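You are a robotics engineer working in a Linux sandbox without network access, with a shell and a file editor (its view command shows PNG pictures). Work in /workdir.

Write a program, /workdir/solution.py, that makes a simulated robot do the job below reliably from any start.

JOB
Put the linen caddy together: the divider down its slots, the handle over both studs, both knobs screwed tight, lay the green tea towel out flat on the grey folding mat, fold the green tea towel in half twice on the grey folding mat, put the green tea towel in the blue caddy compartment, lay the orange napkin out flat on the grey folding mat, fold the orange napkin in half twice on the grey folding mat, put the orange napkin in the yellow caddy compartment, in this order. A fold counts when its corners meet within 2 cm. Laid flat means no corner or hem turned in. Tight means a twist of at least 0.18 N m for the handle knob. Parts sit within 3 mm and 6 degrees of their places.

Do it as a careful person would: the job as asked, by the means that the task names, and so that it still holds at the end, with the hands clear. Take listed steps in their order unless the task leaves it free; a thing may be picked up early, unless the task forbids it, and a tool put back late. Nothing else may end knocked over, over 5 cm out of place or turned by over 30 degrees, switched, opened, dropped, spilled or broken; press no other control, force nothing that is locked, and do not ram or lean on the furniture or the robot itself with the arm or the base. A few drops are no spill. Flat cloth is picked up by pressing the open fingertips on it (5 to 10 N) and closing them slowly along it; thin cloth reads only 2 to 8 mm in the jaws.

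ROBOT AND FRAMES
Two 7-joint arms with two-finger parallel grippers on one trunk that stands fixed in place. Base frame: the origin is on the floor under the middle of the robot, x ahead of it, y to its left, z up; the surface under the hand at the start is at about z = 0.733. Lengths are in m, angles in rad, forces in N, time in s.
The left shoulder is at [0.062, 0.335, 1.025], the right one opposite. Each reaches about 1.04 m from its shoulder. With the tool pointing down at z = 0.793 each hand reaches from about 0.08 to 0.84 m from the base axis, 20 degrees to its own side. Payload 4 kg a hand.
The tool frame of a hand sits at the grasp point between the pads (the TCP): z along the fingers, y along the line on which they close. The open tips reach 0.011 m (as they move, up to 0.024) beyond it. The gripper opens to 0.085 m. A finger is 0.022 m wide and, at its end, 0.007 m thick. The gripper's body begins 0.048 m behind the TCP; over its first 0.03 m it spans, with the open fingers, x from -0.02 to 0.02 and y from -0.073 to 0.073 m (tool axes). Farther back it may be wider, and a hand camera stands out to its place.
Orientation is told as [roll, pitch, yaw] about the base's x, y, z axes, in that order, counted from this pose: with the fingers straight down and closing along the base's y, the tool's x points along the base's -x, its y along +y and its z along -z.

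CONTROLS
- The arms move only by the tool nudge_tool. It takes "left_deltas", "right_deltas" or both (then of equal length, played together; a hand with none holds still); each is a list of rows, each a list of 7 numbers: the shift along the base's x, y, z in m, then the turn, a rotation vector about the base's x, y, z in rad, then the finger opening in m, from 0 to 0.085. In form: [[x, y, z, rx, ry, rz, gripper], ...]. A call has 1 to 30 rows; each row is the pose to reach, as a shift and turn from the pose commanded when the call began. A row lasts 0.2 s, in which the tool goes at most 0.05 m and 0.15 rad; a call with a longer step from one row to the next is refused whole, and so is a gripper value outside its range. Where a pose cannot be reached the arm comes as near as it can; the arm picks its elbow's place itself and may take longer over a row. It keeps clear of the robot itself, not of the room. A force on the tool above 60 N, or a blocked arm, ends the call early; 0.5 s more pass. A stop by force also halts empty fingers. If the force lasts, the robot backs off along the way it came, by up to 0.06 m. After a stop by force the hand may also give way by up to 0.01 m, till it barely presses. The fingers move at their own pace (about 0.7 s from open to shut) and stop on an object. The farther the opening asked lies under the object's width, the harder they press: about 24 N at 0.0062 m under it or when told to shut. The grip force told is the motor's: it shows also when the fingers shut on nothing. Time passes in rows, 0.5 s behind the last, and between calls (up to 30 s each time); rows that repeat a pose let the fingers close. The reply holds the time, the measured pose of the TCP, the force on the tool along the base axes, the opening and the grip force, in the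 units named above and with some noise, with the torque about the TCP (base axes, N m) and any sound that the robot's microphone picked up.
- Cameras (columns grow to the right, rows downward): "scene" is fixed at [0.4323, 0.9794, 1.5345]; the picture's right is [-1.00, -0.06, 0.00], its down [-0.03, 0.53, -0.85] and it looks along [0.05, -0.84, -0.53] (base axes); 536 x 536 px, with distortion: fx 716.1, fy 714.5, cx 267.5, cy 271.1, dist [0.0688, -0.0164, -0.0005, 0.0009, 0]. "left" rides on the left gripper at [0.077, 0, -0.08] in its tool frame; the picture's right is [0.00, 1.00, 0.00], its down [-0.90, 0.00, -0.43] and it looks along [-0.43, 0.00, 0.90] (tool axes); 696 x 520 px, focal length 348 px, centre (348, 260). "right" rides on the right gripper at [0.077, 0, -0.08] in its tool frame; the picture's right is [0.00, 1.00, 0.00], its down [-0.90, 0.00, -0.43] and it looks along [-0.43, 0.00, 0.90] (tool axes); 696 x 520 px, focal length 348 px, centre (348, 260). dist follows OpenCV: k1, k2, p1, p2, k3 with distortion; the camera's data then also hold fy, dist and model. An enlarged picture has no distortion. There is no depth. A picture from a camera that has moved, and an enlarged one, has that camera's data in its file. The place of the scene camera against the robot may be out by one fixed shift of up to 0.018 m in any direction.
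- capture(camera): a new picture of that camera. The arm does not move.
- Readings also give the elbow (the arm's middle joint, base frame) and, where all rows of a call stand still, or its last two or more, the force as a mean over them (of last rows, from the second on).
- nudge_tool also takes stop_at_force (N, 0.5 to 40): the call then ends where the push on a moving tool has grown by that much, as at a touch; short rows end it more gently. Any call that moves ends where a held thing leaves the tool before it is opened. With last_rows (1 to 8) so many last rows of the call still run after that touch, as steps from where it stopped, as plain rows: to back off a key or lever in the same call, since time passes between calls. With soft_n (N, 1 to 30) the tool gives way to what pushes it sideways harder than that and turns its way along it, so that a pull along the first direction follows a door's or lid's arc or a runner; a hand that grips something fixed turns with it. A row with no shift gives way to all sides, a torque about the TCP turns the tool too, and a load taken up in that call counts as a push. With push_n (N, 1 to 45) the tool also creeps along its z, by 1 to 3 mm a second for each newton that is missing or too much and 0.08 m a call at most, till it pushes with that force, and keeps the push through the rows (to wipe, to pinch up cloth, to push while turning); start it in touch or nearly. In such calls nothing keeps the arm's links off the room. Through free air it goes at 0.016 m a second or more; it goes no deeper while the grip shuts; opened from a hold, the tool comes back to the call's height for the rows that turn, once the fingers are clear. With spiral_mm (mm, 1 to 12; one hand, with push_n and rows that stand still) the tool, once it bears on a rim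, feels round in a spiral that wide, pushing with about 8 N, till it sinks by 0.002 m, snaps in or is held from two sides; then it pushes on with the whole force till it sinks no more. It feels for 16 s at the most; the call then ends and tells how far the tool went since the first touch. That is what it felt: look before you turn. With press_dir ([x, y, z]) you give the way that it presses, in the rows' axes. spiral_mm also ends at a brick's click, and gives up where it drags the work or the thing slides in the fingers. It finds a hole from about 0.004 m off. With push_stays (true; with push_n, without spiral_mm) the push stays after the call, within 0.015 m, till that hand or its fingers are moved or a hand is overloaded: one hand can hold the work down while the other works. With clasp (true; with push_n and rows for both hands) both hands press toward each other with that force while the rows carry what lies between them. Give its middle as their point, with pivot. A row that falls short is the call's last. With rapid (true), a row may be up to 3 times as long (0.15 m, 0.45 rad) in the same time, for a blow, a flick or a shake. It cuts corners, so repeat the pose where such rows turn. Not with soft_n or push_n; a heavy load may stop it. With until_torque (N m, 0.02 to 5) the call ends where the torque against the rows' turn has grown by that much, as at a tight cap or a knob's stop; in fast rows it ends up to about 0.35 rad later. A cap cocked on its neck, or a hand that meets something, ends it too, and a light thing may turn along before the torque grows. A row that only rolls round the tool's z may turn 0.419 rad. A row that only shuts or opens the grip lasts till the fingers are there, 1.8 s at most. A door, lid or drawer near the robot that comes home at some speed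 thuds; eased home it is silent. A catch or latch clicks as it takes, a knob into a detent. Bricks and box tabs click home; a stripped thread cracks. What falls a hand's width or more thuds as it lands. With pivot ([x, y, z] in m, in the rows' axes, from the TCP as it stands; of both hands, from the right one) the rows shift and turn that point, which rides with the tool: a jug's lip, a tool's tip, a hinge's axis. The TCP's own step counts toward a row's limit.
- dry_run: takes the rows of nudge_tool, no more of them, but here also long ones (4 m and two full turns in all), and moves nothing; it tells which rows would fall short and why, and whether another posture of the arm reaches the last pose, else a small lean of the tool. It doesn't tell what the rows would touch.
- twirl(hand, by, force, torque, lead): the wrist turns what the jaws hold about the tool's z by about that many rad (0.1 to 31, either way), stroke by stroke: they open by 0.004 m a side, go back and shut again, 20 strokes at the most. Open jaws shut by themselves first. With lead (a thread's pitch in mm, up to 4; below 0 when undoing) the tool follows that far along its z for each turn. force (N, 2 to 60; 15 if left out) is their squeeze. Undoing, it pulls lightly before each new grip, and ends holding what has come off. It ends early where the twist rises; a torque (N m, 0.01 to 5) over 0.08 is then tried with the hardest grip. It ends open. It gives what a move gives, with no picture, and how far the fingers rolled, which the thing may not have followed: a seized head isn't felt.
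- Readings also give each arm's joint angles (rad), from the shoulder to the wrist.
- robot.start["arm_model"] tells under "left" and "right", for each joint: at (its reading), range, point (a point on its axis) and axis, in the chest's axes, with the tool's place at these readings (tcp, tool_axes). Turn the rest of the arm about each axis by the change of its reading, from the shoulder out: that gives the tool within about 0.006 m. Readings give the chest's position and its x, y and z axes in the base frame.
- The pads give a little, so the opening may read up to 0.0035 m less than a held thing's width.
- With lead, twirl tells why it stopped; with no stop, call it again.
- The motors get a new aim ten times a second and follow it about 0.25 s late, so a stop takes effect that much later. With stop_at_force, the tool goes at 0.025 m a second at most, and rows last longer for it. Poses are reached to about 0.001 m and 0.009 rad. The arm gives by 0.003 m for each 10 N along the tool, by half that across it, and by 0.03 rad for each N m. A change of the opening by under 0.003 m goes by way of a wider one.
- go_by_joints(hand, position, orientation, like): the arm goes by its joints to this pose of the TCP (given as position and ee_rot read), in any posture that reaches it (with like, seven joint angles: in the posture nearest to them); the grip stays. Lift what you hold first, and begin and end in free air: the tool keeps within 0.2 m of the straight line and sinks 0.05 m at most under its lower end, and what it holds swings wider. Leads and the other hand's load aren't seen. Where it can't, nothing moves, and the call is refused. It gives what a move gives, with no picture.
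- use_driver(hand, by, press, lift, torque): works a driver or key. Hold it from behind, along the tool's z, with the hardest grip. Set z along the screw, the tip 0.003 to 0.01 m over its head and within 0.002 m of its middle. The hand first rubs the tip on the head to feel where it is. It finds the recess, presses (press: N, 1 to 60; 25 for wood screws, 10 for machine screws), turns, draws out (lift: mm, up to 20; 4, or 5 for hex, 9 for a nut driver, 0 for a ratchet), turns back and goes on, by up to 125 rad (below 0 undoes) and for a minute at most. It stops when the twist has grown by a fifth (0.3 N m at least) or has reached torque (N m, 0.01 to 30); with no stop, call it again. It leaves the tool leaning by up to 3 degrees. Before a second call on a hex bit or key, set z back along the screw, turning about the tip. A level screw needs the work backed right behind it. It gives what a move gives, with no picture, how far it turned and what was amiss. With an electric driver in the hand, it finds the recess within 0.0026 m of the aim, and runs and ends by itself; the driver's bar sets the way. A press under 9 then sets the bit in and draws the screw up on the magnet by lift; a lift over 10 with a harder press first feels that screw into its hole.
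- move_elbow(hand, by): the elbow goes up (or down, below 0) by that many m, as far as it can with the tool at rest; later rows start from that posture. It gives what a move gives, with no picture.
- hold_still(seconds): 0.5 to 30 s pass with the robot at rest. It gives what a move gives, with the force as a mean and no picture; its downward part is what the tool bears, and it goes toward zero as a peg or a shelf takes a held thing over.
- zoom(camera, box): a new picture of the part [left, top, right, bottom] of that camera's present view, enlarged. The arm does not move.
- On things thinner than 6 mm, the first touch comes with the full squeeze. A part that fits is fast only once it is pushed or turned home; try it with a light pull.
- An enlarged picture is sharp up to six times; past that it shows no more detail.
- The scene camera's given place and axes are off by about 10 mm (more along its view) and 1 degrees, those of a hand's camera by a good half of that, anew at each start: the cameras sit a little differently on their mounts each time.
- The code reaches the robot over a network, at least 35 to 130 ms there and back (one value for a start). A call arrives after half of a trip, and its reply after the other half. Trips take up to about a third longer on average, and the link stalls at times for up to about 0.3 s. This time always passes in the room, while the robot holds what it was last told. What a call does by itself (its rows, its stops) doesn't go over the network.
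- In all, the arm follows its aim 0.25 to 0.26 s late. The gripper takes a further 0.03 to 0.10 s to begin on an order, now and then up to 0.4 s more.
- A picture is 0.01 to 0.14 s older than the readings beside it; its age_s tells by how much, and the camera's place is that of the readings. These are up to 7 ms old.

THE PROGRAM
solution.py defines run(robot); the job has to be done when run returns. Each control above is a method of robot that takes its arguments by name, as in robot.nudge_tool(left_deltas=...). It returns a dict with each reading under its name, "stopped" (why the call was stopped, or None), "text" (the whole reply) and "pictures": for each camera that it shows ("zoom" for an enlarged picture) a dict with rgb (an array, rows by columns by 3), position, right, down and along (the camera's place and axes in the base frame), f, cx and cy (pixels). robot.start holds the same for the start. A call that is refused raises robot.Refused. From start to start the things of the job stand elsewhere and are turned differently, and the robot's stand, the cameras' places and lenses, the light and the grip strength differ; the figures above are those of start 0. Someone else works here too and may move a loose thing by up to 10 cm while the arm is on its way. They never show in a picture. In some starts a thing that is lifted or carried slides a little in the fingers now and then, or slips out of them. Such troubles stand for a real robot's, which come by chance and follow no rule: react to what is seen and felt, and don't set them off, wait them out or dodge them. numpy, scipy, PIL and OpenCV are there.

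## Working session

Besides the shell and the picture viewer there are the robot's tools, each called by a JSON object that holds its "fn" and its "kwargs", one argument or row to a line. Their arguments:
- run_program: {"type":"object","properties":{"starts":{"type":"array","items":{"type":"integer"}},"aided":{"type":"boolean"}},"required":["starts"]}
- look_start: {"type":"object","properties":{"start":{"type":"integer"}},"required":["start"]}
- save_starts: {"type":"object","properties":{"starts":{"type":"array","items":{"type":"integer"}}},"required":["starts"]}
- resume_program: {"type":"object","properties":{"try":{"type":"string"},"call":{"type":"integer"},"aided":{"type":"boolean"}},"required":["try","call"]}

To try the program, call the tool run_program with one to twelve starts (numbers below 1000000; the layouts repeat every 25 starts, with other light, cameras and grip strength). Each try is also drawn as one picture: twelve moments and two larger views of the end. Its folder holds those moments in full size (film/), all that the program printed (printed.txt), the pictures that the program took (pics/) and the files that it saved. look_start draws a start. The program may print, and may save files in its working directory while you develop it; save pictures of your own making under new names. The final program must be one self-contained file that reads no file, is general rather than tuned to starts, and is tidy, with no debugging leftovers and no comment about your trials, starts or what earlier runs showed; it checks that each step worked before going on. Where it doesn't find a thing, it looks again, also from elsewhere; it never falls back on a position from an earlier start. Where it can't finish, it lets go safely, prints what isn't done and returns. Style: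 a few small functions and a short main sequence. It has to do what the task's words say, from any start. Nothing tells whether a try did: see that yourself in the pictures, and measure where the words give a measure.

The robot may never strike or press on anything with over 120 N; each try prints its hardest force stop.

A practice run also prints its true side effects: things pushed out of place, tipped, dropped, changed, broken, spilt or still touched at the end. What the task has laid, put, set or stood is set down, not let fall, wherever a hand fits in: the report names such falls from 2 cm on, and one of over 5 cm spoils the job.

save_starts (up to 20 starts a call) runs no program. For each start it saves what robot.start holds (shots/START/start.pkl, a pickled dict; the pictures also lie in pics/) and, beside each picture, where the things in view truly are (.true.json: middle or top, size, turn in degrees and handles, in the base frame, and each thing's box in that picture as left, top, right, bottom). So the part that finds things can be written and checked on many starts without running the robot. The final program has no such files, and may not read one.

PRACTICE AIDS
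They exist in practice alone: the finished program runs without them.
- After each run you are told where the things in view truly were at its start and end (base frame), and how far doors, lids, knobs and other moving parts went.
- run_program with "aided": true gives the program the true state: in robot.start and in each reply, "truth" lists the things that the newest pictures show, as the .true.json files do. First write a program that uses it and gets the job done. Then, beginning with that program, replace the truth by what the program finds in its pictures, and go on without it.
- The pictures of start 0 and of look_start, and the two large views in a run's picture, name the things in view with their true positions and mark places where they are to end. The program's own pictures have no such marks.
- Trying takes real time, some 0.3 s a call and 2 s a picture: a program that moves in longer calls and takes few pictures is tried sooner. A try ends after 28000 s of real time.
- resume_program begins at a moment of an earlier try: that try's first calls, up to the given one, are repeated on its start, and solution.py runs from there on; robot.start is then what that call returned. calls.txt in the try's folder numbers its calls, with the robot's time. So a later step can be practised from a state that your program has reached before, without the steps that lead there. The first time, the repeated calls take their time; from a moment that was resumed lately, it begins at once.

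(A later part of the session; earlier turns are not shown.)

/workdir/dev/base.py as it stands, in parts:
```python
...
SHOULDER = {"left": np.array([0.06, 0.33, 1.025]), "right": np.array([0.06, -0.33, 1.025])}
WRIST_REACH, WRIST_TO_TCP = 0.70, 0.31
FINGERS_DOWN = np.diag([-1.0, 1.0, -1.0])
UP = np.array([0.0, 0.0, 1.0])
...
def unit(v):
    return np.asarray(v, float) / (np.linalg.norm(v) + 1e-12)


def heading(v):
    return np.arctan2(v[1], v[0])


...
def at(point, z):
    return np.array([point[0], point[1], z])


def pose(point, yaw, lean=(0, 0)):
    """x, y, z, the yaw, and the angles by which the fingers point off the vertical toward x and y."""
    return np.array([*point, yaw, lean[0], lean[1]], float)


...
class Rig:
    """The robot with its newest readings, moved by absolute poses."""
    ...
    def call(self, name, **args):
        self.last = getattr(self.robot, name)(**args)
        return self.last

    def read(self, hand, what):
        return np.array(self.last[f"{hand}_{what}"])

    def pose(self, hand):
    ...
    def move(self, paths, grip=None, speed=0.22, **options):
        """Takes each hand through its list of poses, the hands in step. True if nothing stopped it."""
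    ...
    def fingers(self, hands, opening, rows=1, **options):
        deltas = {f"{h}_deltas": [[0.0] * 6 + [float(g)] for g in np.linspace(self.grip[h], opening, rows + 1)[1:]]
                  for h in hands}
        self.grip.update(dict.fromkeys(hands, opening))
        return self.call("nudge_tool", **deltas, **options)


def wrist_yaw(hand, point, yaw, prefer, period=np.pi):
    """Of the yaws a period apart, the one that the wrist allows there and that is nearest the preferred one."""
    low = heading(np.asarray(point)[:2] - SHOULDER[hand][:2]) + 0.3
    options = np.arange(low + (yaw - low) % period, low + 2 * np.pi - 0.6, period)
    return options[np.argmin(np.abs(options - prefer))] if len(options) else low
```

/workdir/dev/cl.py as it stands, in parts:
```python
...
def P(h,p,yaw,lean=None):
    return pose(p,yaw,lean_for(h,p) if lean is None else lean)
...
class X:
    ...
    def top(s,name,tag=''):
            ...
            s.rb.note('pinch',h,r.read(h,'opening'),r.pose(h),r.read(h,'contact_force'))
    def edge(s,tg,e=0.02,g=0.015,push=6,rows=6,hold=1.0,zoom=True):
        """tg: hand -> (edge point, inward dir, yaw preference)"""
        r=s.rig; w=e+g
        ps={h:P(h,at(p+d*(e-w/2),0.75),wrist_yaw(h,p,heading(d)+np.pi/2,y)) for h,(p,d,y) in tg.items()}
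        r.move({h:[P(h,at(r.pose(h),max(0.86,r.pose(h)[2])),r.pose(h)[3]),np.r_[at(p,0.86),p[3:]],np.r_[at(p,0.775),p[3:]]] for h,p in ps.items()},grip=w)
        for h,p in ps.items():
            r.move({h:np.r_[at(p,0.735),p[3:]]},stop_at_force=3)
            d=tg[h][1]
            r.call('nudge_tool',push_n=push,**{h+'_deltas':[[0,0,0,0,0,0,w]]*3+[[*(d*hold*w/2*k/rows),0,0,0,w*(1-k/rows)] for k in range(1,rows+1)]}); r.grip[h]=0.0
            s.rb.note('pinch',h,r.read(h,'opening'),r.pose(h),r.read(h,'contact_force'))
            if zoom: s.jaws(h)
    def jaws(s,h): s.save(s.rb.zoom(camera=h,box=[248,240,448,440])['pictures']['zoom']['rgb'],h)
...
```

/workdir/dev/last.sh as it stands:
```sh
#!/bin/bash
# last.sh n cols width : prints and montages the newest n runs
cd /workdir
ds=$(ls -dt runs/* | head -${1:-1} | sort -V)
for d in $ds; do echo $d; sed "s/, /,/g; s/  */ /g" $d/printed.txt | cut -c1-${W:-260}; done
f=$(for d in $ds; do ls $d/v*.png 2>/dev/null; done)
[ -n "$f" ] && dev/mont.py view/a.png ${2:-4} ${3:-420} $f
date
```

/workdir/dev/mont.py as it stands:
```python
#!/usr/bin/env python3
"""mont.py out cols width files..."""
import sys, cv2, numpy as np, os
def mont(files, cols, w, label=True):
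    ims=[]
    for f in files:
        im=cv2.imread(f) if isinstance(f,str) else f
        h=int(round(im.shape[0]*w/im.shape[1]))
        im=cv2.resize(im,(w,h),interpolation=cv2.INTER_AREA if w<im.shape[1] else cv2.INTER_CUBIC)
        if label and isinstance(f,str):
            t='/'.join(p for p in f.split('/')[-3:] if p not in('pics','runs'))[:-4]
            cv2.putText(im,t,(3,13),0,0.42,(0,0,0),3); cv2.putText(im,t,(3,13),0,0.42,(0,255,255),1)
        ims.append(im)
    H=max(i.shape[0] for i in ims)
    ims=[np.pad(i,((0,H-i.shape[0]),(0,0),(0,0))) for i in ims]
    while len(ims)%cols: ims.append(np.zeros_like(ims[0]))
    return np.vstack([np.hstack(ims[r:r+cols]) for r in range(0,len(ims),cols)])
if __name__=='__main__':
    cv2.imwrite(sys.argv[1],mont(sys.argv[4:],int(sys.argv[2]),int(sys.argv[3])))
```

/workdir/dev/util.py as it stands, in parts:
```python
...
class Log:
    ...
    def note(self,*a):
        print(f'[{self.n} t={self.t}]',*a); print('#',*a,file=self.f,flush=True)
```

View /workdir/view/a.png

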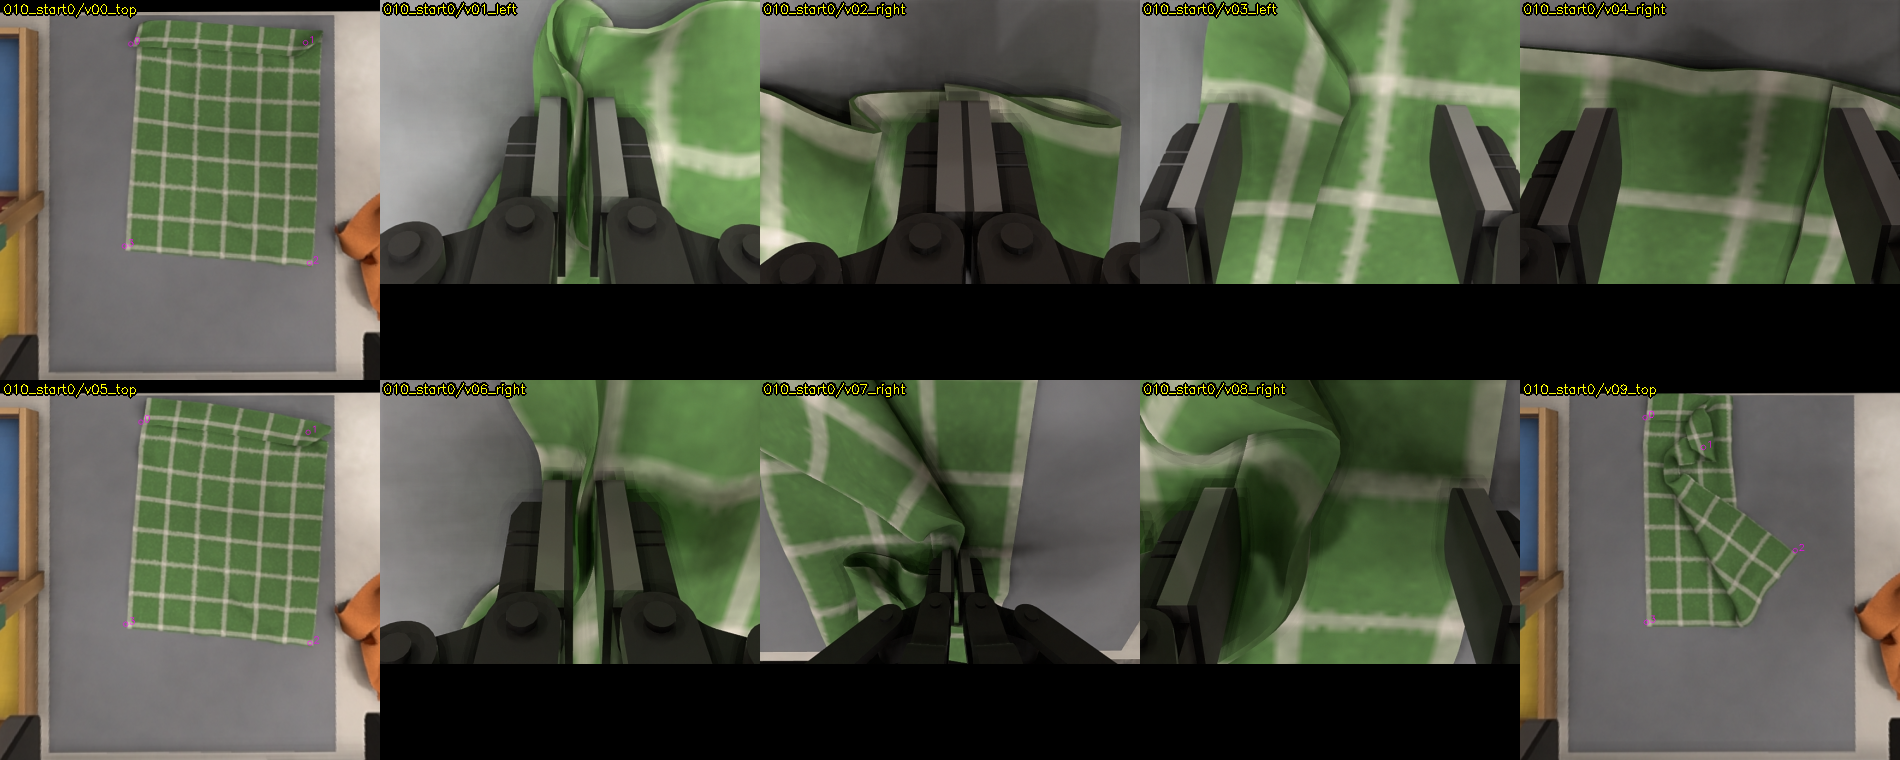

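```bash
cd /workdir; head -3 runs/010_start0/log.txt | cut -c1-330; cat > solution.py <<'EOF'
import sys; sys.path.insert(0,'/workdir/dev')
from cl import *; from util import *
def run(robot):
    rb=Log(robot); rig=Rig(rb); x=X(rig,rb,[0.55,-0.185,0.733])
    name='green tea towel'; d=0.257
    yl,yr=rig.pose(L)[3],rig.pose(R)[3]
    def go(path,sp): rig.move({L:[P(L,[a,-0.14+d/2,b],yl) for a,b in path],R:[P(R,[a,-0.14-d/2,b],yr) for a,b in path]},speed=sp); rb.note(path[-1],rb.truth[name]['own_corners'][2:],rb.truth[name]['centre'],rb.truth[name]['lies_open'])
    rb.capture(camera='scene')
    go([[0.76,1.19]],0.2); rig.call('hold_still',seconds=2)
    for k in range(8): go([[0.76-0.05*k,1.15-0.05*k]],0.1)
    go([[0.76,1.19]],0.2); rig.call('hold_still',seconds=2)
    go([[0.76,1.15],[0.41,0.8]],0.07)
    go([[0.76,1.19]],0.2); rig.call('hold_still',seconds=2)
    go([[0.76,1.15],[0.41,0.8]],0.24)
    go([[0.76,1.19]],0.2); rig.call('hold_still',seconds=2)
    go([[0.76,1.14],[0.73,1.09],[0.50,0.83],[0.43,0.78]],0.12)
    go([[0.38,0.77],[0.31,0.765]],0.12)
    rig.fingers([L,R],0.05,rows=4)
    rig.move({h:rig.pose(h)+[0,0,0.1,0,0,0] for h in (L,R)})
    C=x.top(name)
    print(time.time()-rb.t0,' '*3000)
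EOF
```

```text
1 t=167.2 (5.2s) nudge_tool {'left_deltas': 6,'right_deltas': 6} | L p[0.7767,-0.0118,1.1896] r[-0.309,0.724,2.241] F[0.1,-0.6,-0.5] M[-0.03,-0.02,0.01] o0.0022 g24.2 q7=0.394 | R p[0.7819,-0.2696,1.1872] r[-0.546,0.206,1.976] F[0.8,-0.2,-0.5] M[0.0,-0.02,0.02] o0.002 g23.7 q7=-0.948
2 t=168.8 (2.0s) hold_still {'seconds': 1} {'left_mean force': [0.14,0.2,-0.37],'right_mean force': [0.08,0.2,-0.24]}
3 t=173.7 (11.2s) nudge_tool {'left_deltas': 22,'right_deltas': 22} | L p[0.3127,-0.0102,0.7627] r[-0.005,0.002,2.355] F[-0.6,-1.6,-0.4] M[-0.01,0.03,-0.01] o0.0022 g23.4 q7=-0.028 | R p[0.3088,-0.2676,0.7658] r[-0.003,-0.001,2.031] F[-0.1,1.7,-0.4] M[0.03,-0.04,0.0] o0.002 g23.8 q7=-0.269
```

{"fn": "resume_program", "kwargs": {
  "try": "009_start0",
  "call": 114,
  "aided": true
}}

```text
start 0: the program ran to its end; ended at 238 s after 27 calls; force stops 0; side effects: none; picture: runs/011_start0/film.png
truly, at the start (base frame, m): caddy divider middle [0.62, -0.285, 0.761], turned -97.0 degrees; caddy handle middle [0.44, -0.12, 0.741], turned 177.0 degrees; handle knob middle [0.746, -0.272, 0.744], turned -176.0 degrees; handle knob middle [0.509, -0.248, 0.744], turned 71.0 degrees; green tea towel middle [0.402, 0.168, 0.746], its own corners [[0.376, 0.258, 0.731], [0.34, 0.185, 0.733], [0.513, 0.074, 0.731], [0.547, 0.149, 0.732]], 29% lying open; grey folding mat top [0.55, -0.185, 0.733], turned -90.0 degrees; blue caddy compartment top [0.429, -0.545, 0.736], turned -90.0 degrees; orange napkin middle [0.663, 0.147, 0.747], its own corners [[0.707, 0.174, 0.731], [0.751, 0.106, 0.731], [0.601, 0.043, 0.731], [0.611, 0.263, 0.731]], 33% lying open; yellow caddy compartment top [0.672, -0.545, 0.736], turned -90.0 degrees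; linen caddy middle [0.54, -0.545, 0.805], turned -90.0 degrees; fountain tower middle [0.49, 0.378, 0.797], turned -90.0 degrees; fountain auger middle [0.585, 0.398, 0.819], turned -90.0 degrees; small tier middle [0.375, 0.393, 0.743], turned -90.0 degrees; peg stand middle [0.585, 0.398, 0.741], turned -90.0 degrees
truly, at the end (base frame, m): caddy divider middle [0.561, -0.545, 0.764], turned -90.0 degrees; caddy handle middle [0.561, -0.544, 0.858], turned 90.0 degrees; handle knob middle [0.56, -0.662, 0.883], turned -143.0 degrees; handle knob middle [0.56, -0.428, 0.883], turned 104.0 degrees; green tea towel middle [0.445, -0.142, 0.735], its own corners [[0.32, -0.277, 0.738], [0.314, -0.003, 0.735], [0.66, -0.014, 0.735], [0.627, -0.307, 0.734]], 87% lying open; grey folding mat top [0.55, -0.185, 0.733], turned -90.0 degrees; blue caddy compartment top [0.429, -0.545, 0.736], turned -90.0 degrees; orange napkin middle [0.662, 0.146, 0.746], its own corners [[0.707, 0.174, 0.731], [0.751, 0.106, 0.731], [0.601, 0.043, 0.731], [0.602, 0.265, 0.731]], 34% lying open; yellow caddy compartment top [0.672, -0.545, 0.736], turned -90.0 degrees; fountain tower middle [0.49, 0.378, 0.797], turned -90.0 degrees; small tier middle [0.375, 0.393, 0.743], turned -90.0 degrees; fountain auger middle [0.585, 0.398, 0.819], turned -90.0 degrees; peg stand middle [0.585, 0.398, 0.741], turned -90.0 degrees; medium tier middle [0.475, 0.483, 0.743], turned -90.0 degrees
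```

```bash
cd /workdir; dev/last.sh 1 1 500
```

```text
runs/011_start0
[2 t=166.9] [0.76,1.19] [[0.791,0.003,0.786],[0.763,-0.281,0.811]] [0.772,-0.134,0.999] 0.08
[4 t=170.8] [0.76,1.15] [[0.771,-0.001,0.746],[0.741,-0.281,0.774]] [0.758,-0.133,0.959] 0.12
[5 t=172.3] [0.71,1.0999999999999999] [[0.741,0.006,0.734],[0.698,-0.274,0.734]] [0.701,-0.133,0.913] 0.13
[6 t=173.7] [0.66,1.0499999999999998] [[0.743,0.006,0.734],[0.702,-0.277,0.734]] [0.657,-0.133,0.872] 0.24
[7 t=175.1] [0.61,0.9999999999999999] [[0.744,0.007,0.734],[0.702,-0.277,0.734]] [0.62,-0.132,0.837] 0.37
[8 t=176.5] [0.56,0.95] [[0.744,0.007,0.734],[0.702,-0.277,0.734]] [0.589,-0.131,0.804] 0.49
[9 t=177.8] [0.51,0.8999999999999999] [[0.744,0.007,0.734],[0.702,-0.277,0.734]] [0.565,-0.13,0.778] 0.61
[10 t=179.2] [0.45999999999999996,0.8499999999999999] [[0.744,0.007,0.734],[0.702,-0.277,0.734]] [0.547,-0.131,0.757] 0.72
[11 t=180.6] [0.41,0.7999999999999998] [[0.743,0.008,0.734],[0.702,-0.277,0.734]] [0.535,-0.132,0.742] 0.82
[12 t=184.8] [0.76,1.19] [[0.747,0.002,0.786],[0.716,-0.281,0.822]] [0.76,-0.134,0.998] 0.14
[15 t=197.0] [0.41,0.8] [[0.745,0.002,0.734],[0.721,-0.291,0.734]] [0.536,-0.135,0.742] 0.84
[16 t=201.2] [0.76,1.19] [[0.753,-0.006,0.785],[0.72,-0.291,0.819]] [0.753,-0.137,0.999] 0.14
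[18 t=206.8] [0.41,0.8] [[0.745,0.007,0.735],[0.726,-0.287,0.734]] [0.539,-0.133,0.743] 0.84
[19 t=210.3] [0.76,1.19] [[0.808,-0.009,0.791],[0.763,-0.282,0.814]] [0.776,-0.136,0.997] 0.1
[21 t=218.1] [0.43,0.78] [[0.761,-0.001,0.735],[0.743,-0.295,0.734]] [0.555,-0.139,0.738] 0.85
[22 t=219.8] [0.31,0.765] [[0.66,-0.014,0.735],[0.627,-0.307,0.734]] [0.445,-0.143,0.736] 0.86
[27 t=237.5] [[0.32,-0.277,0.738],[0.314,-0.003,0.735],[0.66,-0.014,0.735],[0.627,-0.307,0.734]] 0.87 0.758 {}
98.11288928985596 
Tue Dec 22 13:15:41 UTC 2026
```

View /workdir/view/a.png

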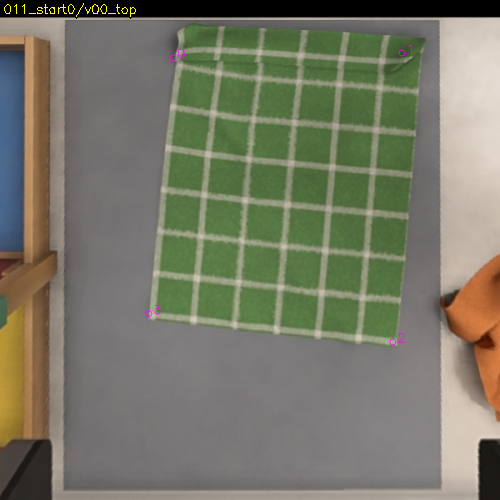

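```bash
cd /workdir; tail -1 runs/011_start0/calls.txt; cat > solution.py <<'EOF'
import sys; sys.path.insert(0,'/workdir/dev')
from cl import *; from util import *
def run(robot):
    rb=Log(robot); rig=Rig(rb); x=X(rig,rb,[0.55,-0.185,0.733])
    name='green tea towel'
    rb.capture(camera=R)
    V=[('bis',0.03,0.01,1),('bis',0.02,0.01,1),('edge',0.012,0.01,1),('edge',0.02,0.01,1),('edge',0.02,0.01,-1),('edge',0.03,0.01,1),('bis',0.025,0.01,-1),('edge',0.035,-0.008,1)]
    for i,(kind,e,g,hold) in enumerate(V):
        C=np.array(rb.truth[name]['own_corners'])
        h,k,a,b,y=(R,3,0,2,np.pi/2) if i%2==0 else (L,2,1,3,1.5*np.pi)
        n=unit(at(C[a]-C[k],0)); t=unit(at(C[b]-C[k],0))
        p,d=(C[k],unit(n+t)) if kind=='bis' else (C[k]+0.014*t,n)
        rb.note(kind,e,g,hold,C[k])
        x.edge({h:(p,d,y)},e=e,g=g,hold=hold)
        q=rig.pose(h)
        rb.note('   closed',(np.array(rb.truth[name]['own_corners'][k])-q[:3])@np.array([d,np.cross(UP,d),UP]).T*1000)
        rig.move({h:q+np.r_[0.04*d+0.06*UP,0,0,0]})
        rb.note('   lifted',(np.array(rb.truth[name]['own_corners'][k])-rig.pose(h)[:3])@np.array([d,np.cross(UP,d),UP]).T*1000,rig.read(h,'opening'))
        rig.move({h:[q+np.r_[0.01*d+0.012*UP,0,0,0],q+[0,0,0.004,0,0,0]]},speed=0.1)
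        rig.fingers([h],0.05,rows=4)
        rig.move({h:q+[0,0,0.03,0,0,0]}); x.jaws(h)
        rb.note('   back',(np.array(rb.truth[name]['own_corners'][k])-C[k])@np.array([d,np.cross(UP,d),UP]).T*1000)
        rig.move({h:q+[-0.1,0,0.12,0,0,0]})
    print(time.time()-rb.t0,' '*3000)
EOF
```

```text
141 237.6 s capture
```

{"fn": "resume_program", "kwargs": {
  "try": "011_start0",
  "call": 141,
  "aided": true
}}

```text
start 0: the program ran to its end; ended at 352 s after 82 calls; force stops 0; side effects: none; picture: runs/012_start0/film.png
truly, at the start (base frame, m): caddy divider middle [0.62, -0.285, 0.761], turned -97.0 degrees; caddy handle middle [0.44, -0.12, 0.741], turned 177.0 degrees; handle knob middle [0.746, -0.272, 0.744], turned -176.0 degrees; handle knob middle [0.509, -0.248, 0.744], turned 71.0 degrees; green tea towel middle [0.402, 0.168, 0.746], its own corners [[0.376, 0.258, 0.731], [0.34, 0.185, 0.733], [0.513, 0.074, 0.731], [0.547, 0.149, 0.732]], 29% lying open; grey folding mat top [0.55, -0.185, 0.733], turned -90.0 degrees; blue caddy compartment top [0.429, -0.545, 0.736], turned -90.0 degrees; orange napkin middle [0.663, 0.147, 0.747], its own corners [[0.707, 0.174, 0.731], [0.751, 0.106, 0.731], [0.601, 0.043, 0.731], [0.611, 0.263, 0.731]], 33% lying open; yellow caddy compartment top [0.672, -0.545, 0.736], turned -90.0 degrees; linen caddy middle [0.54, -0.545, 0.805], turned -90.0 degrees; fountain tower middle [0.49, 0.378, 0.797], turned -90.0 degrees; fountain auger middle [0.585, 0.398, 0.819], turned -90.0 degrees; small tier middle [0.375, 0.393, 0.743], turned -90.0 degrees; peg stand middle [0.585, 0.398, 0.741], turned -90.0 degrees
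truly, at the end (base frame, m): caddy divider middle [0.561, -0.545, 0.764], turned -90.0 degrees; caddy handle middle [0.561, -0.544, 0.858], turned 90.0 degrees; handle knob middle [0.56, -0.428, 0.883], turned 104.0 degrees; green tea towel middle [0.489, -0.176, 0.735], its own corners [[0.359, -0.301, 0.737], [0.37, -0.026, 0.735], [0.706, -0.065, 0.735], [0.654, -0.337, 0.734]], 87% lying open; grey folding mat top [0.55, -0.185, 0.733], turned -90.0 degrees; blue caddy compartment top [0.429, -0.545, 0.736], turned -90.0 degrees; orange napkin middle [0.662, 0.146, 0.746], its own corners [[0.707, 0.174, 0.731], [0.751, 0.106, 0.731], [0.601, 0.043, 0.731], [0.602, 0.265, 0.731]], 34% lying open; linen caddy middle [0.54, -0.545, 0.805], turned -90.0 degrees
```

```bash
cd /workdir; dev/last.sh 1 4 380
```

```text
runs/012_start0
[1 t=0] bis 0.03 0.01 1 [ 0.627 -0.307 0.734]
[4 t=244.7] pinch right 0.0025 [ 0.6093 -0.2849 0.7583 0.681 0.0048 -0.0012] [ 0.4 -1.1 4.8]
[5 t=244.7] closed [ -0.814 2.3318 -23.3 ]
[6 t=245.8] lifted [ -0.4846 2.5798 -23.5 ] 0.0025
[10 t=250.1] back [12.806 -0.0752 0. ]
[11 t=251.5] bis 0.02 0.01 1 [ 0.662 -0.015 0.735]
[15 t=265.2] pinch left 0.0 [ 0.6478 -0.0268 0.7583 5.4052 0.0051 0.0017] [1.5 0.3 4.9]
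[16 t=265.2] closed [ -2.2041 0.7887 -24.3 ]
[17 t=266.3] lifted [-61.4531 -2.0383 -76.6 ] 0.0
[21 t=270.9] back [0.6384 0.7697 2. ]
[22 t=272.4] edge 0.012 0.01 1 [ 0.623 -0.295 0.734]
[25 t=278.6] pinch right 0.0013 [ 0.6129 -0.2799 0.7586 1.503 0.0068 -0.0025] [-0.1 -1.6 4.8]
[26 t=278.6] closed [ -0.3222 18.1195 -25.6 ]
[27 t=279.7] lifted [ -0.4031 19.3168 -25.4 ] 0.0013
[31 t=284.0] back [ 2.319 10.1795 0. ]
[32 t=285.5] edge 0.02 0.01 1 [ 0.668 -0.033 0.735]
[35 t=291.6] pinch left 0.0006 [ 0.6457 -0.0463 0.7586 4.6186 0.0418 -0.025 ] [1.7 0.1 3.9]
[36 t=291.6] closed [-21.9105 -15.4825 -24.6 ]
[37 t=292.8] lifted [-66.1298 -15.3412 -80.9 ] 0.0006
[41 t=297.1] back [-2.8897 -1.2843 0. ]
[42 t=298.8] edge 0.02 0.01 -1 [ 0.621 -0.306 0.734]
[45 t=304.3] pinch right 0.0039 [ 0.6336 -0.2916 0.7586 1.464 -0.0022 -0.0018] [-0.8 -0.3 6.2]
[46 t=304.3] closed [ -2.9964 15.1704 -23.6 ]
[47 t=305.6] lifted [ -0.4106 15.4412 -23.5 ] 0.0019
[51 t=310.1] back [-16.7462 6.2899 0. ]
[52 t=311.8] edge 0.03 0.01 1 [ 0.684 -0.046 0.735]
[55 t=317.6] pinch left 0.0 [ 0.6528 -0.0581 0.759 4.6113 0.0869 -0.0541] [0.7 0.4 4.5]
[56 t=317.6] closed [-33.7852 -15.6208 -24. ]
[57 t=318.7] lifted [-77.0967 -16.736 -81.2 ] 0.0
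[61 t=323.1] back [-3.9792 -0.4072 0. ]
[62 t=324.5] bis 0.025 0.01 -1 [ 0.637 -0.316 0.734]
[65 t=330.9] pinch right 0.002 [ 0.6437 -0.3227 0.7582 0.641 0.0072 0.0054] [-1.3 1. 7.7]
[66 t=330.9] closed [ -0.4453 4.9378 -17.2 ]
[67 t=332.0] lifted [ -0.4453 4.9378 -18.2 ] 0.002
[71 t=336.9] back [-26.9945 -1.138 0. ]
[72 t=338.4] edge 0.035 -0.008 1 [ 0.708 -0.066 0.735]
[75 t=344.3] pinch left 0.0 [ 0.6739 -0.0759 0.759 4.6052 0.1386 -0.0836] [ 0.5 -0.1 4.7]
[76 t=344.3] closed [-34.6755 -14.8199 -24. ]
[77 t=345.4] lifted [-78.1966 -16.134 -81.6 ] 0.0
[81 t=350.5] back [ 2.0982 -0.773 0. ]
96.17810797691345 
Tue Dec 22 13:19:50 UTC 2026
```

View /workdir/view/a.png

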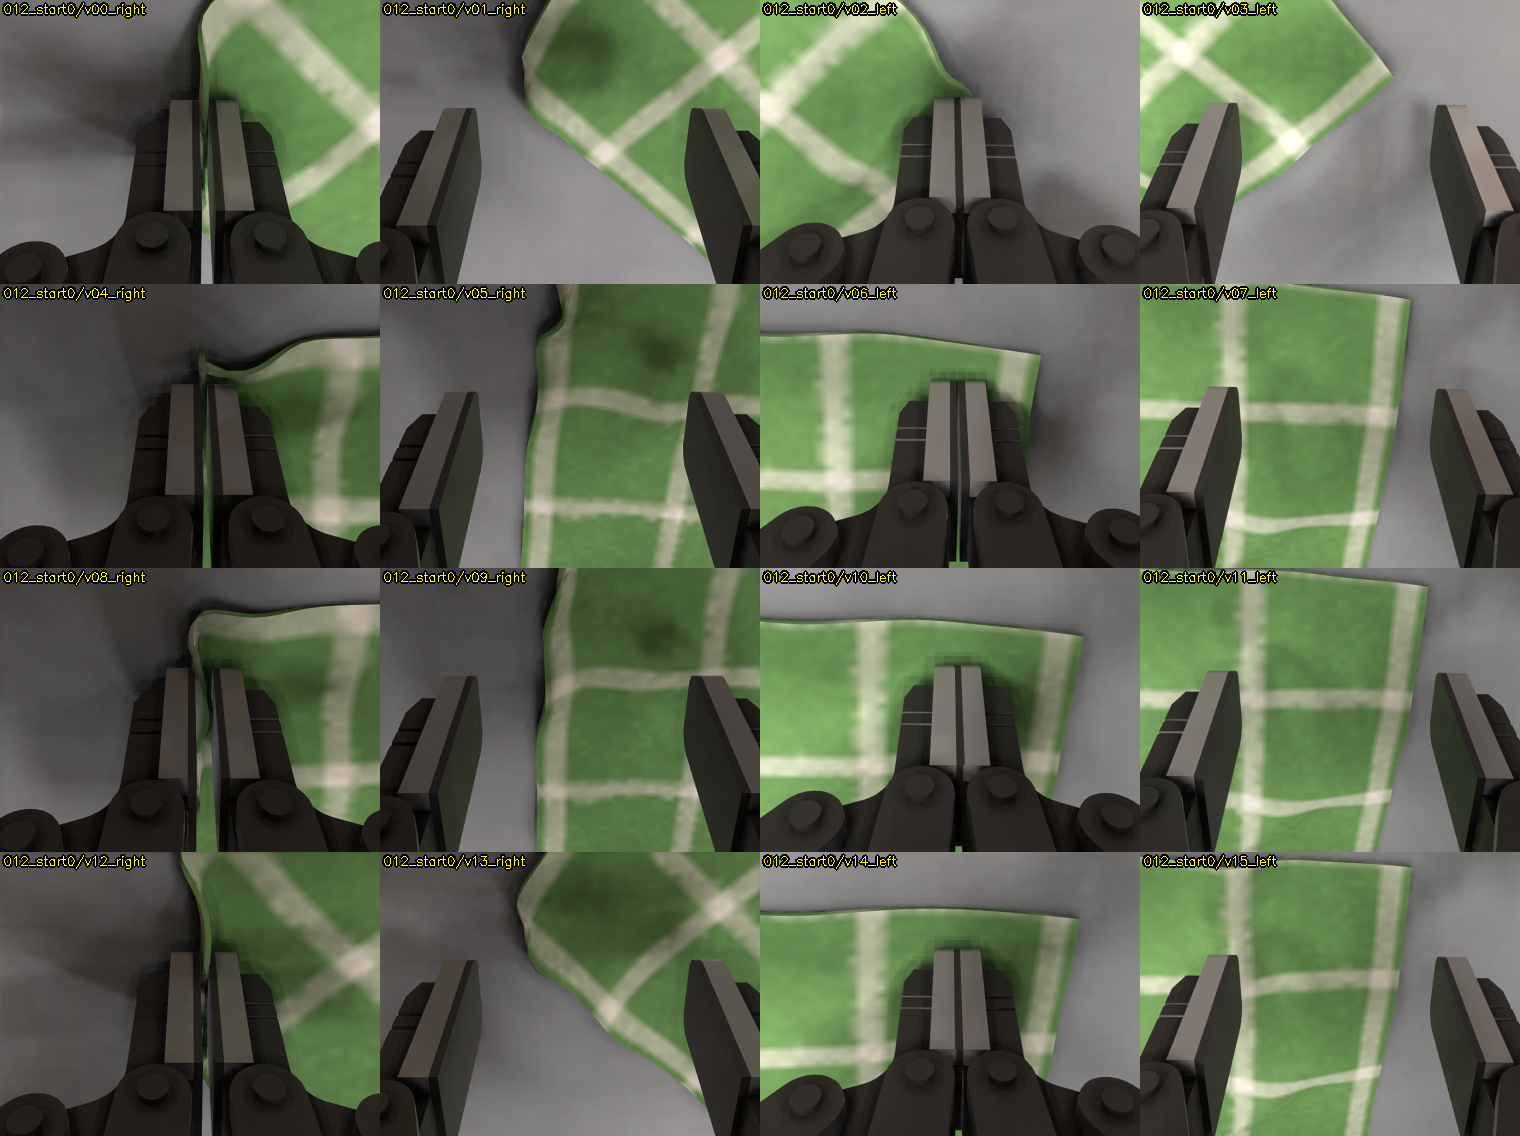

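```bash
cd /workdir; sed -i 's/WRIST_REACH, WRIST_TO_TCP = 0.70/WRIST_REACH, WRIST_TO_TCP = 0.722/' dev/base.py; python3 - <<'EOF'
s=open('/workdir/dev/cl.py').read()
s=s.replace("hold=1.0,zoom=True)","hold=1.0,zoom=True,tilt=0)").replace("wrist_yaw(h,p,heading(d)+np.pi/2,y)) for","wrist_yaw(h,p,heading(d)+np.pi/2,y),d*tilt) for")
s=s.replace("            d=tg[h][1]\n","            d=tg[h][1]; d=d*np.cos(tilt)+UP*np.sin(tilt)*(-1 if hold else 0)/(hold or 1)\n")
open('/workdir/dev/cl.py','w').write(s)
EOF
cat > solution.py <<'EOF'
import sys; sys.path.insert(0,'/workdir/dev')
from cl import *; from util import *
np.set_printoptions(precision=1)
def run(robot):
    rb=Log(robot); rig=Rig(rb); x=X(rig,rb,[0.55,-0.185,0.733])
    name='green tea towel'
    rb.capture(camera=R)
    V=[('hem',0.033,-0.008,0,0,'press'),('hem',0.043,-0.008,1,0,0.004),('edge',0.033,-0.008,1,0,0.004),('edge',0.028,-0.006,0,0,'press'),
       ('edge',0.015,0.01,1,0.05,0.02),('edge',0.015,0.01,1,0.05,0.012),('bis',0.03,0.01,1,0.05,0.02),('hem',0.015,0.01,1,0.05,0.02),
       ('edge',0.02,0.015,1,0.4,0.02),('edge',0.012,0.01,1,0.1,0.03),('bis',0.025,0.015,1,0.4,0.012),('bis',0.02,0.01,1,0.1,0.012)]
    for i,(kind,e,g,hold,tilt,rel) in enumerate(V):
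        C=np.array(rb.truth[name]['own_corners'])
        h,k,a,b,y=(R,3,0,2,np.pi/2) if i%2==0 else (L,2,1,3,1.5*np.pi)
        n=unit(at(C[a]-C[k],0)); t=unit(at(C[b]-C[k],0))
        p,d=(C[k],unit(n+t)) if kind=='bis' else (C[k]+0.014*t,n) if kind=='edge' else (C[k]+0.011*n,t)
        if kind=='hem': y=np.pi
        nt=rb.note; rb.note=lambda *a:None
        x.edge({h:(p-d*0.02*tilt,d,y)},e=e,g=g,hold=hold,tilt=tilt); rb.note=nt
        q=rig.pose(h); M=np.array([d,np.cross(UP,d),UP]).T*1000
        o0=rig.read(h,'opening'); c0=(np.array(rb.truth[name]['own_corners'][k])-q[:3])@M
        rig.move({h:q+np.r_[0.04*n+0.06*UP,0,0,0]})
        c1=(np.array(rb.truth[name]['own_corners'][k])-rig.pose(h)[:3])@M; o1=rig.read(h,'opening')
        if rel=='press':
            rig.move({h:[q+np.r_[0.01*n+0.012*UP,0,0,0],q+[0,0,0.002,0,0,0]]},speed=0.1)
            rig.fingers([h],e+g,rows=4,push_n=2)
        else:
            rig.move({h:[q+np.r_[0.01*n+(0.008+rel)*UP,0,0,0],q+[0,0,rel,0,0,0]]},speed=0.1)
            rig.fingers([h],0.05,rows=1)
        rig.move({h:q+[0,0,0.03,0,0,0]},grip=0.06); x.jaws(h)
        rb.note(V[i],o0,c0,o1,c1,'back',(np.array(rb.truth[name]['own_corners'][k])-C[k])@M)
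        rig.move({h:q+[-0.1,0,0.12,0,0,0]})
    print(time.time()-rb.t0,' '*3000)
EOF
```

```text
(no output)
```

{"fn": "resume_program", "kwargs": {
  "try": "011_start0",
  "call": 141,
  "aided": true
}}

```text
start 0: the program ran to its end; ended at 415 s after 121 calls; force stops 0; side effects: none; picture: runs/013_start0/film.png
truly, at the start (base frame, m): caddy divider middle [0.62, -0.285, 0.761], turned -97.0 degrees; caddy handle middle [0.44, -0.12, 0.741], turned 177.0 degrees; handle knob middle [0.746, -0.272, 0.744], turned -176.0 degrees; handle knob middle [0.509, -0.248, 0.744], turned 71.0 degrees; green tea towel middle [0.402, 0.168, 0.746], its own corners [[0.376, 0.258, 0.731], [0.34, 0.185, 0.733], [0.513, 0.074, 0.731], [0.547, 0.149, 0.732]], 29% lying open; grey folding mat top [0.55, -0.185, 0.733], turned -90.0 degrees; blue caddy compartment top [0.429, -0.545, 0.736], turned -90.0 degrees; orange napkin middle [0.663, 0.147, 0.747], its own corners [[0.707, 0.174, 0.731], [0.751, 0.106, 0.731], [0.601, 0.043, 0.731], [0.611, 0.263, 0.731]], 33% lying open; yellow caddy compartment top [0.672, -0.545, 0.736], turned -90.0 degrees; linen caddy middle [0.54, -0.545, 0.805], turned -90.0 degrees; fountain tower middle [0.49, 0.378, 0.797], turned -90.0 degrees; fountain auger middle [0.585, 0.398, 0.819], turned -90.0 degrees; small tier middle [0.375, 0.393, 0.743], turned -90.0 degrees; peg stand middle [0.585, 0.398, 0.741], turned -90.0 degrees
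truly, at the end (base frame, m): green tea towel middle [0.456, -0.144, 0.736], its own corners [[0.328, -0.273, 0.737], [0.338, 0.002, 0.735], [0.668, -0.035, 0.734], [0.625, -0.296, 0.734]], 85% lying open; grey folding mat top [0.55, -0.185, 0.733], turned -90.0 degrees; blue caddy compartment top [0.429, -0.545, 0.736], turned -90.0 degrees; orange napkin middle [0.662, 0.146, 0.746], its own corners [[0.707, 0.174, 0.731], [0.751, 0.106, 0.731], [0.601, 0.043, 0.731], [0.602, 0.265, 0.731]], 34% lying open; linen caddy middle [0.54, -0.545, 0.805], turned -90.0 degrees; fountain tower middle [0.49, 0.378, 0.797], turned -90.0 degrees
```

```bash
cd /workdir; dev/last.sh 1 6 300
```

```text
runs/013_start0
[10 t=253.6] ('hem',0.033,-0.008,0,0,'press') 0.0 [-20.5 -8.9 -24.4] 0.0 [-22.6 -51.5 -79.8] back [-6. -0.7 0. ]
[20 t=270.0] ('hem',0.043,-0.008,1,0,0.004) 0.0026 [-10.3 13.4 -24.6] 0.0026 [ -8.4 11.3 -36.1] back [11.9 1.4 1. ]
[30 t=284.3] ('edge',0.033,-0.008,1,0,0.004) 0.0 [-27.4 7.1 -24.6] 0.0 [-73.3 19.2 -82.8] back [10.5 6. 0. ]
[40 t=300.5] ('edge',0.028,-0.006,0,0,'press') 0.0001 [-17.3 -13.7 -24.4] 0.0001 [-63.2 -12.9 -80.1] back [-3.1 0.8 -2. ]
[50 t=312.8] ('edge',0.015,0.01,1,0.05,0.02) 0.0024 [ -1.9 14.5 -25.4] 0.0 [-30.4 17.6 -56. ] back [1. 0.1 0. ]
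[60 t=326.2] ('edge',0.015,0.01,1,0.05,0.012) 0.0014 [ -1.7 -14.9 -25.2] 0.0004 [-37.7 -15.1 -55.3] back [0.9 1.1 1. ]
[70 t=339.0] ('bis',0.03,0.01,1,0.05,0.02) 0.0021 [ 0.8 1.4 -23.2] 0.0021 [ 0.5 1.4 -23.4] back [7.6 1.7 0. ]
[80 t=353.2] ('hem',0.015,0.01,1,0.05,0.02) 0.0023 [ 0.8 10.2 -25.3] 0.0023 [ 1.2 9.6 -25.3] back [ 8.6 -2.5 8. ]
[90 t=366.4] ('edge',0.02,0.015,1,0.4,0.02) 0.0 [ 17.2 19.8 -22.5] 0.0 [-51.7 22.1 -81.1] back [-2.3 7.9 0. ]
[100 t=383.4] ('edge',0.012,0.01,1,0.1,0.03) 0.0012 [ -1.2 -13.6 -24.9] 0.0 [-58. -15. -79.8] back [ 3.2 -1.6 -9. ]
[110 t=397.0] ('bis',0.025,0.015,1,0.4,0.012) 0.002 [ 9.7 -2.4 -23.7] 0.002 [ 9.5 -2.4 -23.3] back [0.2 5. 0. ]
[120 t=413.0] ('bis',0.02,0.01,1,0.1,0.012) 0.0 [ 2.2 -11.8 -24.3] 0.0 [-43.6 16.2 -79.1] back [ 3.3 -7.4 -4. ]
132.94850897789001 
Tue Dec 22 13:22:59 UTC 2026
```

View /workdir/view/a.png

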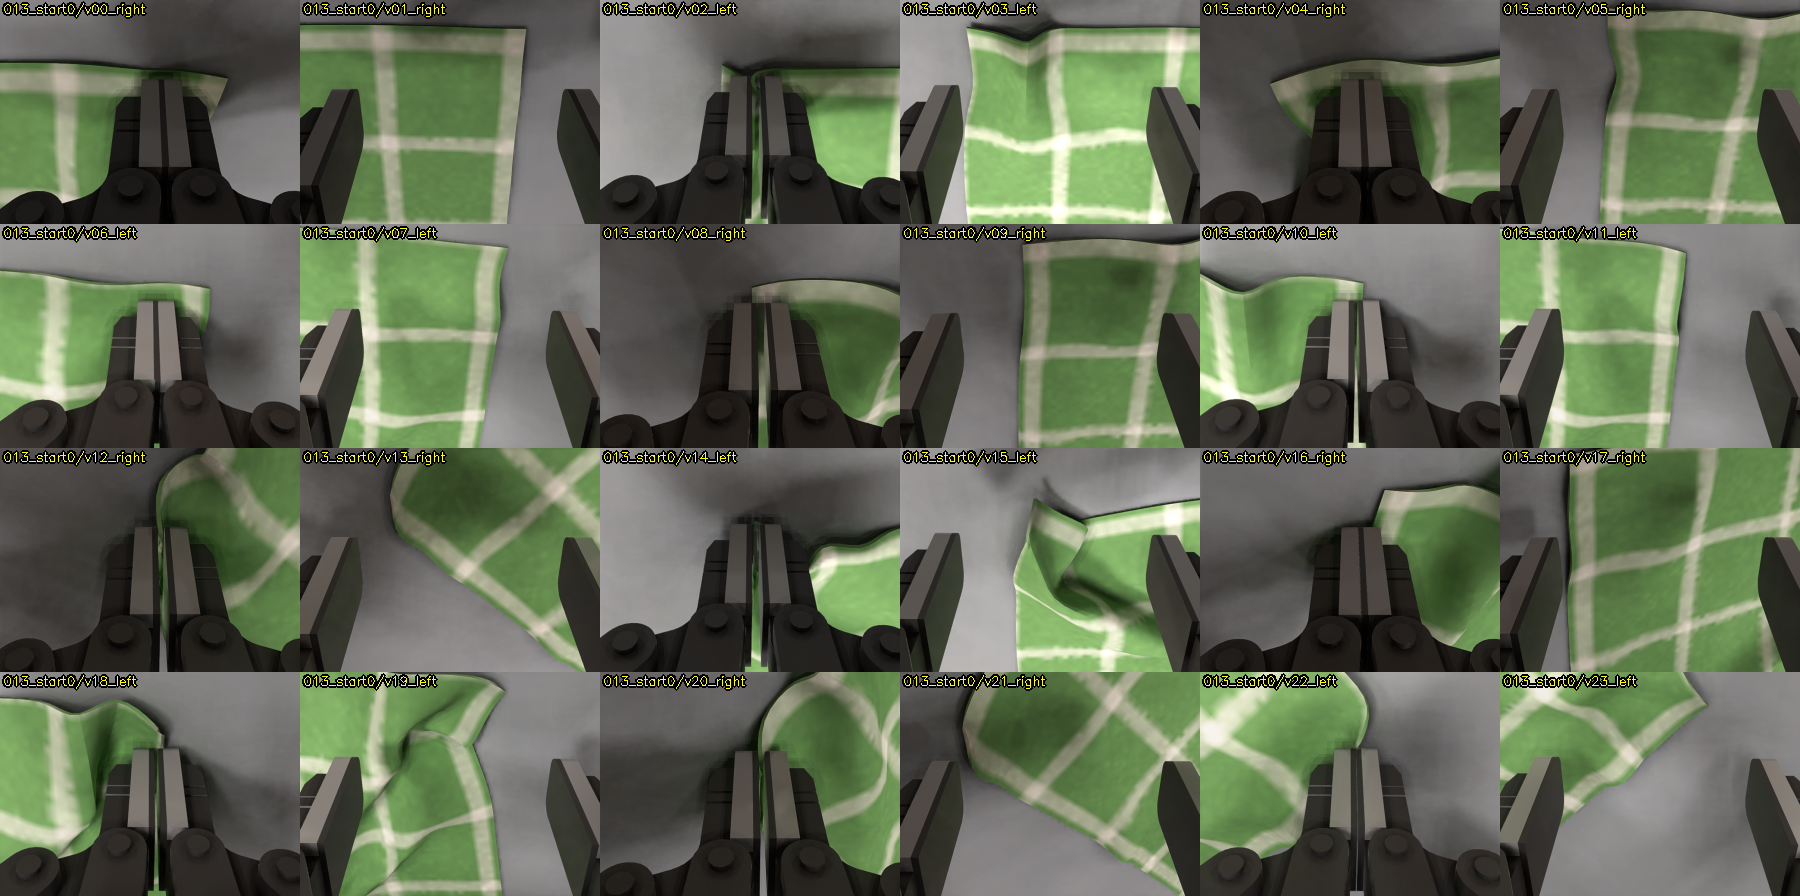

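```bash
cd /workdir; cat > solution.py <<'EOF'
import sys; sys.path.insert(0,'/workdir/dev')
from cl import *; from util import *
def run(robot):
    rb=Log(robot); rig=Rig(rb); x=X(rig,rb,[0.55,-0.185,0.733])
    name='green tea towel'
    rb.capture(camera=R); T=lambda:np.array(rb.truth[name]['own_corners']); C=T()
    n=unit(at(C[0]-C[3],0)); t=unit(at(C[2]-C[3],0))
    x.edge({L:(C[2],unit(n-t),1.75*np.pi),R:(C[3],unit(n+t),np.pi/4)},e=0.03,g=0.012,tilt=0.05,zoom=False)
    yl,yr=1.5*np.pi,np.pi/2; d=0.265
    rig.move({L:[P(L,[0.6,-0.14+d/2,0.95],yl),P(L,[0.72,-0.14+d/2,1.19],yl)],R:[P(R,[0.6,-0.14-d/2,0.95],yr),P(R,[0.72,-0.14-d/2,1.19],yr)]}); r=rig.call('hold_still',seconds=1)
    rb.note(T().tolist(),r['right_mean force'])
    path=[[0.72,1.14,0],[0.69,1.09,0],[0.45,0.83,0.5],[0.38,0.78,1],[0.335,0.763,1]]
    rig.move({L:[P(L,[a,-0.14+d/2,b],yl-c*0.785) for a,b,c in path],R:[P(R,[a,-0.14-d/2,b],yr+c*0.785) for a,b,c in path]},speed=0.15)
    rb.note(T().tolist())
    rig.fingers([L,R],0.06,rows=1)
    q={h:rig.pose(h) for h in (L,R)}
    rig.move({h:rig.pose(h)+[0,0,0.03,0,0,0] for h in (L,R)}); x.jaws(L); x.jaws(R); rb.note('released',T().tolist(),rb.truth[name]['top_z'])
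    rig.call('hold_still',seconds=10); rb.note('waited',T().tolist(),rb.truth[name]['top_z'])
    # iron
    for h,b in ((L,unit([1,-1,0])),(R,unit([1,1,0]))):
        a=pose(at(q[h][:3]+0.02*b,0.77),q[h][3])
        rig.move({h:a},grip=0.0)
        if h==L:
            rig.move({h:a+[0,0,-0.02,0,0,0]},stop_at_force=2)
            rig.move({h:rig.pose(h)+np.r_[-0.045*b,0,0,0]},speed=0.04,push_n=2)
        else:
            rig.move({h:[a+[0,0,0.02,0,0,0],a+np.r_[-0.03*b+0.02*UP,0,0,0]]})
            rig.move({h:a+np.r_[-0.03*b-0.02*UP,0,0,0]},stop_at_force=4)
        rig.move({h:q[h]+[0,0,0.03,0,0,0]}); rig.fingers([h],0.06); x.jaws(h); rb.note('ironed',T().tolist(),rb.truth[name]['top_z'])
    C=x.top(name)
    n=unit(at(C[3]-C[0],0)); t=unit(at(C[1]-C[0],0))
    x.edge({L:(C[1],unit(n-t),1.75*np.pi),R:(C[0],unit(n+t),np.pi/4)},e=0.03,g=0.012,tilt=0.05)
    paths={}
    for h,b,dy in ((L,C[2]+0.03*unit(-n-t),-np.pi/2),(R,C[3]+0.03*unit(-n+t),np.pi/2)):
        a=rig.pose(h); D=np.linalg.norm(b[:2]-a[:2])
        paths[h]=[P(h,at(a[:2]+(b[:2]-a[:2])*u,0.765+v*D),a[3]+dy*w) for u,v,w in ((0.05,0.1,0.2),(0.3,0.3,0.5),(0.5,0.3,0.5),(0.9,0.04,0.9),(1,0,1))]
    rig.move(paths,speed=0.12); rb.note(T().tolist())
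    rig.fingers([L,R],0.06,rows=1)
    rig.move({h:rig.pose(h)+[0,0,0.03,0,0,0] for h in (L,R)}); x.jaws(L); x.jaws(R)
    C=x.top(name)
    print(time.time()-rb.t0,' '*3000)
EOF
```

```text
(no output)
```

{"fn": "resume_program", "kwargs": {
  "try": "011_start0",
  "call": 141,
  "aided": true
}}

```text
start 0: the program ran to its end; ended at 341 s after 48 calls; force stops 0; side effects: none; picture: runs/014_start0/film.png
truly, at the start (base frame, m): caddy divider middle [0.62, -0.285, 0.761], turned -97.0 degrees; caddy handle middle [0.44, -0.12, 0.741], turned 177.0 degrees; handle knob middle [0.746, -0.272, 0.744], turned -176.0 degrees; handle knob middle [0.509, -0.248, 0.744], turned 71.0 degrees; green tea towel middle [0.402, 0.168, 0.746], its own corners [[0.376, 0.258, 0.731], [0.34, 0.185, 0.733], [0.513, 0.074, 0.731], [0.547, 0.149, 0.732]], 29% lying open; grey folding mat top [0.55, -0.185, 0.733], turned -90.0 degrees; blue caddy compartment top [0.429, -0.545, 0.736], turned -90.0 degrees; orange napkin middle [0.663, 0.147, 0.747], its own corners [[0.707, 0.174, 0.731], [0.751, 0.106, 0.731], [0.601, 0.043, 0.731], [0.611, 0.263, 0.731]], 33% lying open; yellow caddy compartment top [0.672, -0.545, 0.736], turned -90.0 degrees; linen caddy middle [0.54, -0.545, 0.805], turned -90.0 degrees; fountain tower middle [0.49, 0.378, 0.797], turned -90.0 degrees; fountain auger middle [0.585, 0.398, 0.819], turned -90.0 degrees; small tier middle [0.375, 0.393, 0.743], turned -90.0 degrees; peg stand middle [0.585, 0.398, 0.741], turned -90.0 degrees
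truly, at the end (base frame, m): caddy divider middle [0.561, -0.545, 0.764], turned -90.0 degrees; caddy handle middle [0.561, -0.544, 0.858], turned 90.0 degrees; handle knob middle [0.56, -0.662, 0.883], turned -143.0 degrees; handle knob middle [0.56, -0.428, 0.883], turned 104.0 degrees; green tea towel middle [0.345, -0.111, 0.737], its own corners [[0.381, -0.229, 0.736], [0.327, -0.036, 0.736], [0.253, 0.018, 0.745], [0.273, -0.249, 0.744]], 43% lying open; grey folding mat top [0.55, -0.185, 0.733], turned -90.0 degrees; blue caddy compartment top [0.429, -0.545, 0.736], turned -90.0 degrees; orange napkin middle [0.662, 0.146, 0.746], its own corners [[0.707, 0.174, 0.731], [0.751, 0.106, 0.731], [0.601, 0.043, 0.731], [0.602, 0.265, 0.731]], 34% lying open; yellow caddy compartment top [0.672, -0.545, 0.736], turned -90.0 degrees; fountain tower middle [0.49, 0.378, 0.797], turned -90.0 degrees; small tier middle [0.375, 0.393, 0.743], turned -90.0 degrees; fountain auger middle [0.585, 0.398, 0.819], turned -90.0 degrees; peg stand middle [0.585, 0.398, 0.741], turned -90.0 degrees; medium tier middle [0.475, 0.483, 0.743], turned -90.0 degrees; fountain crown middle [0.35, 0.498, 0.742], turned -90.0 degrees
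```

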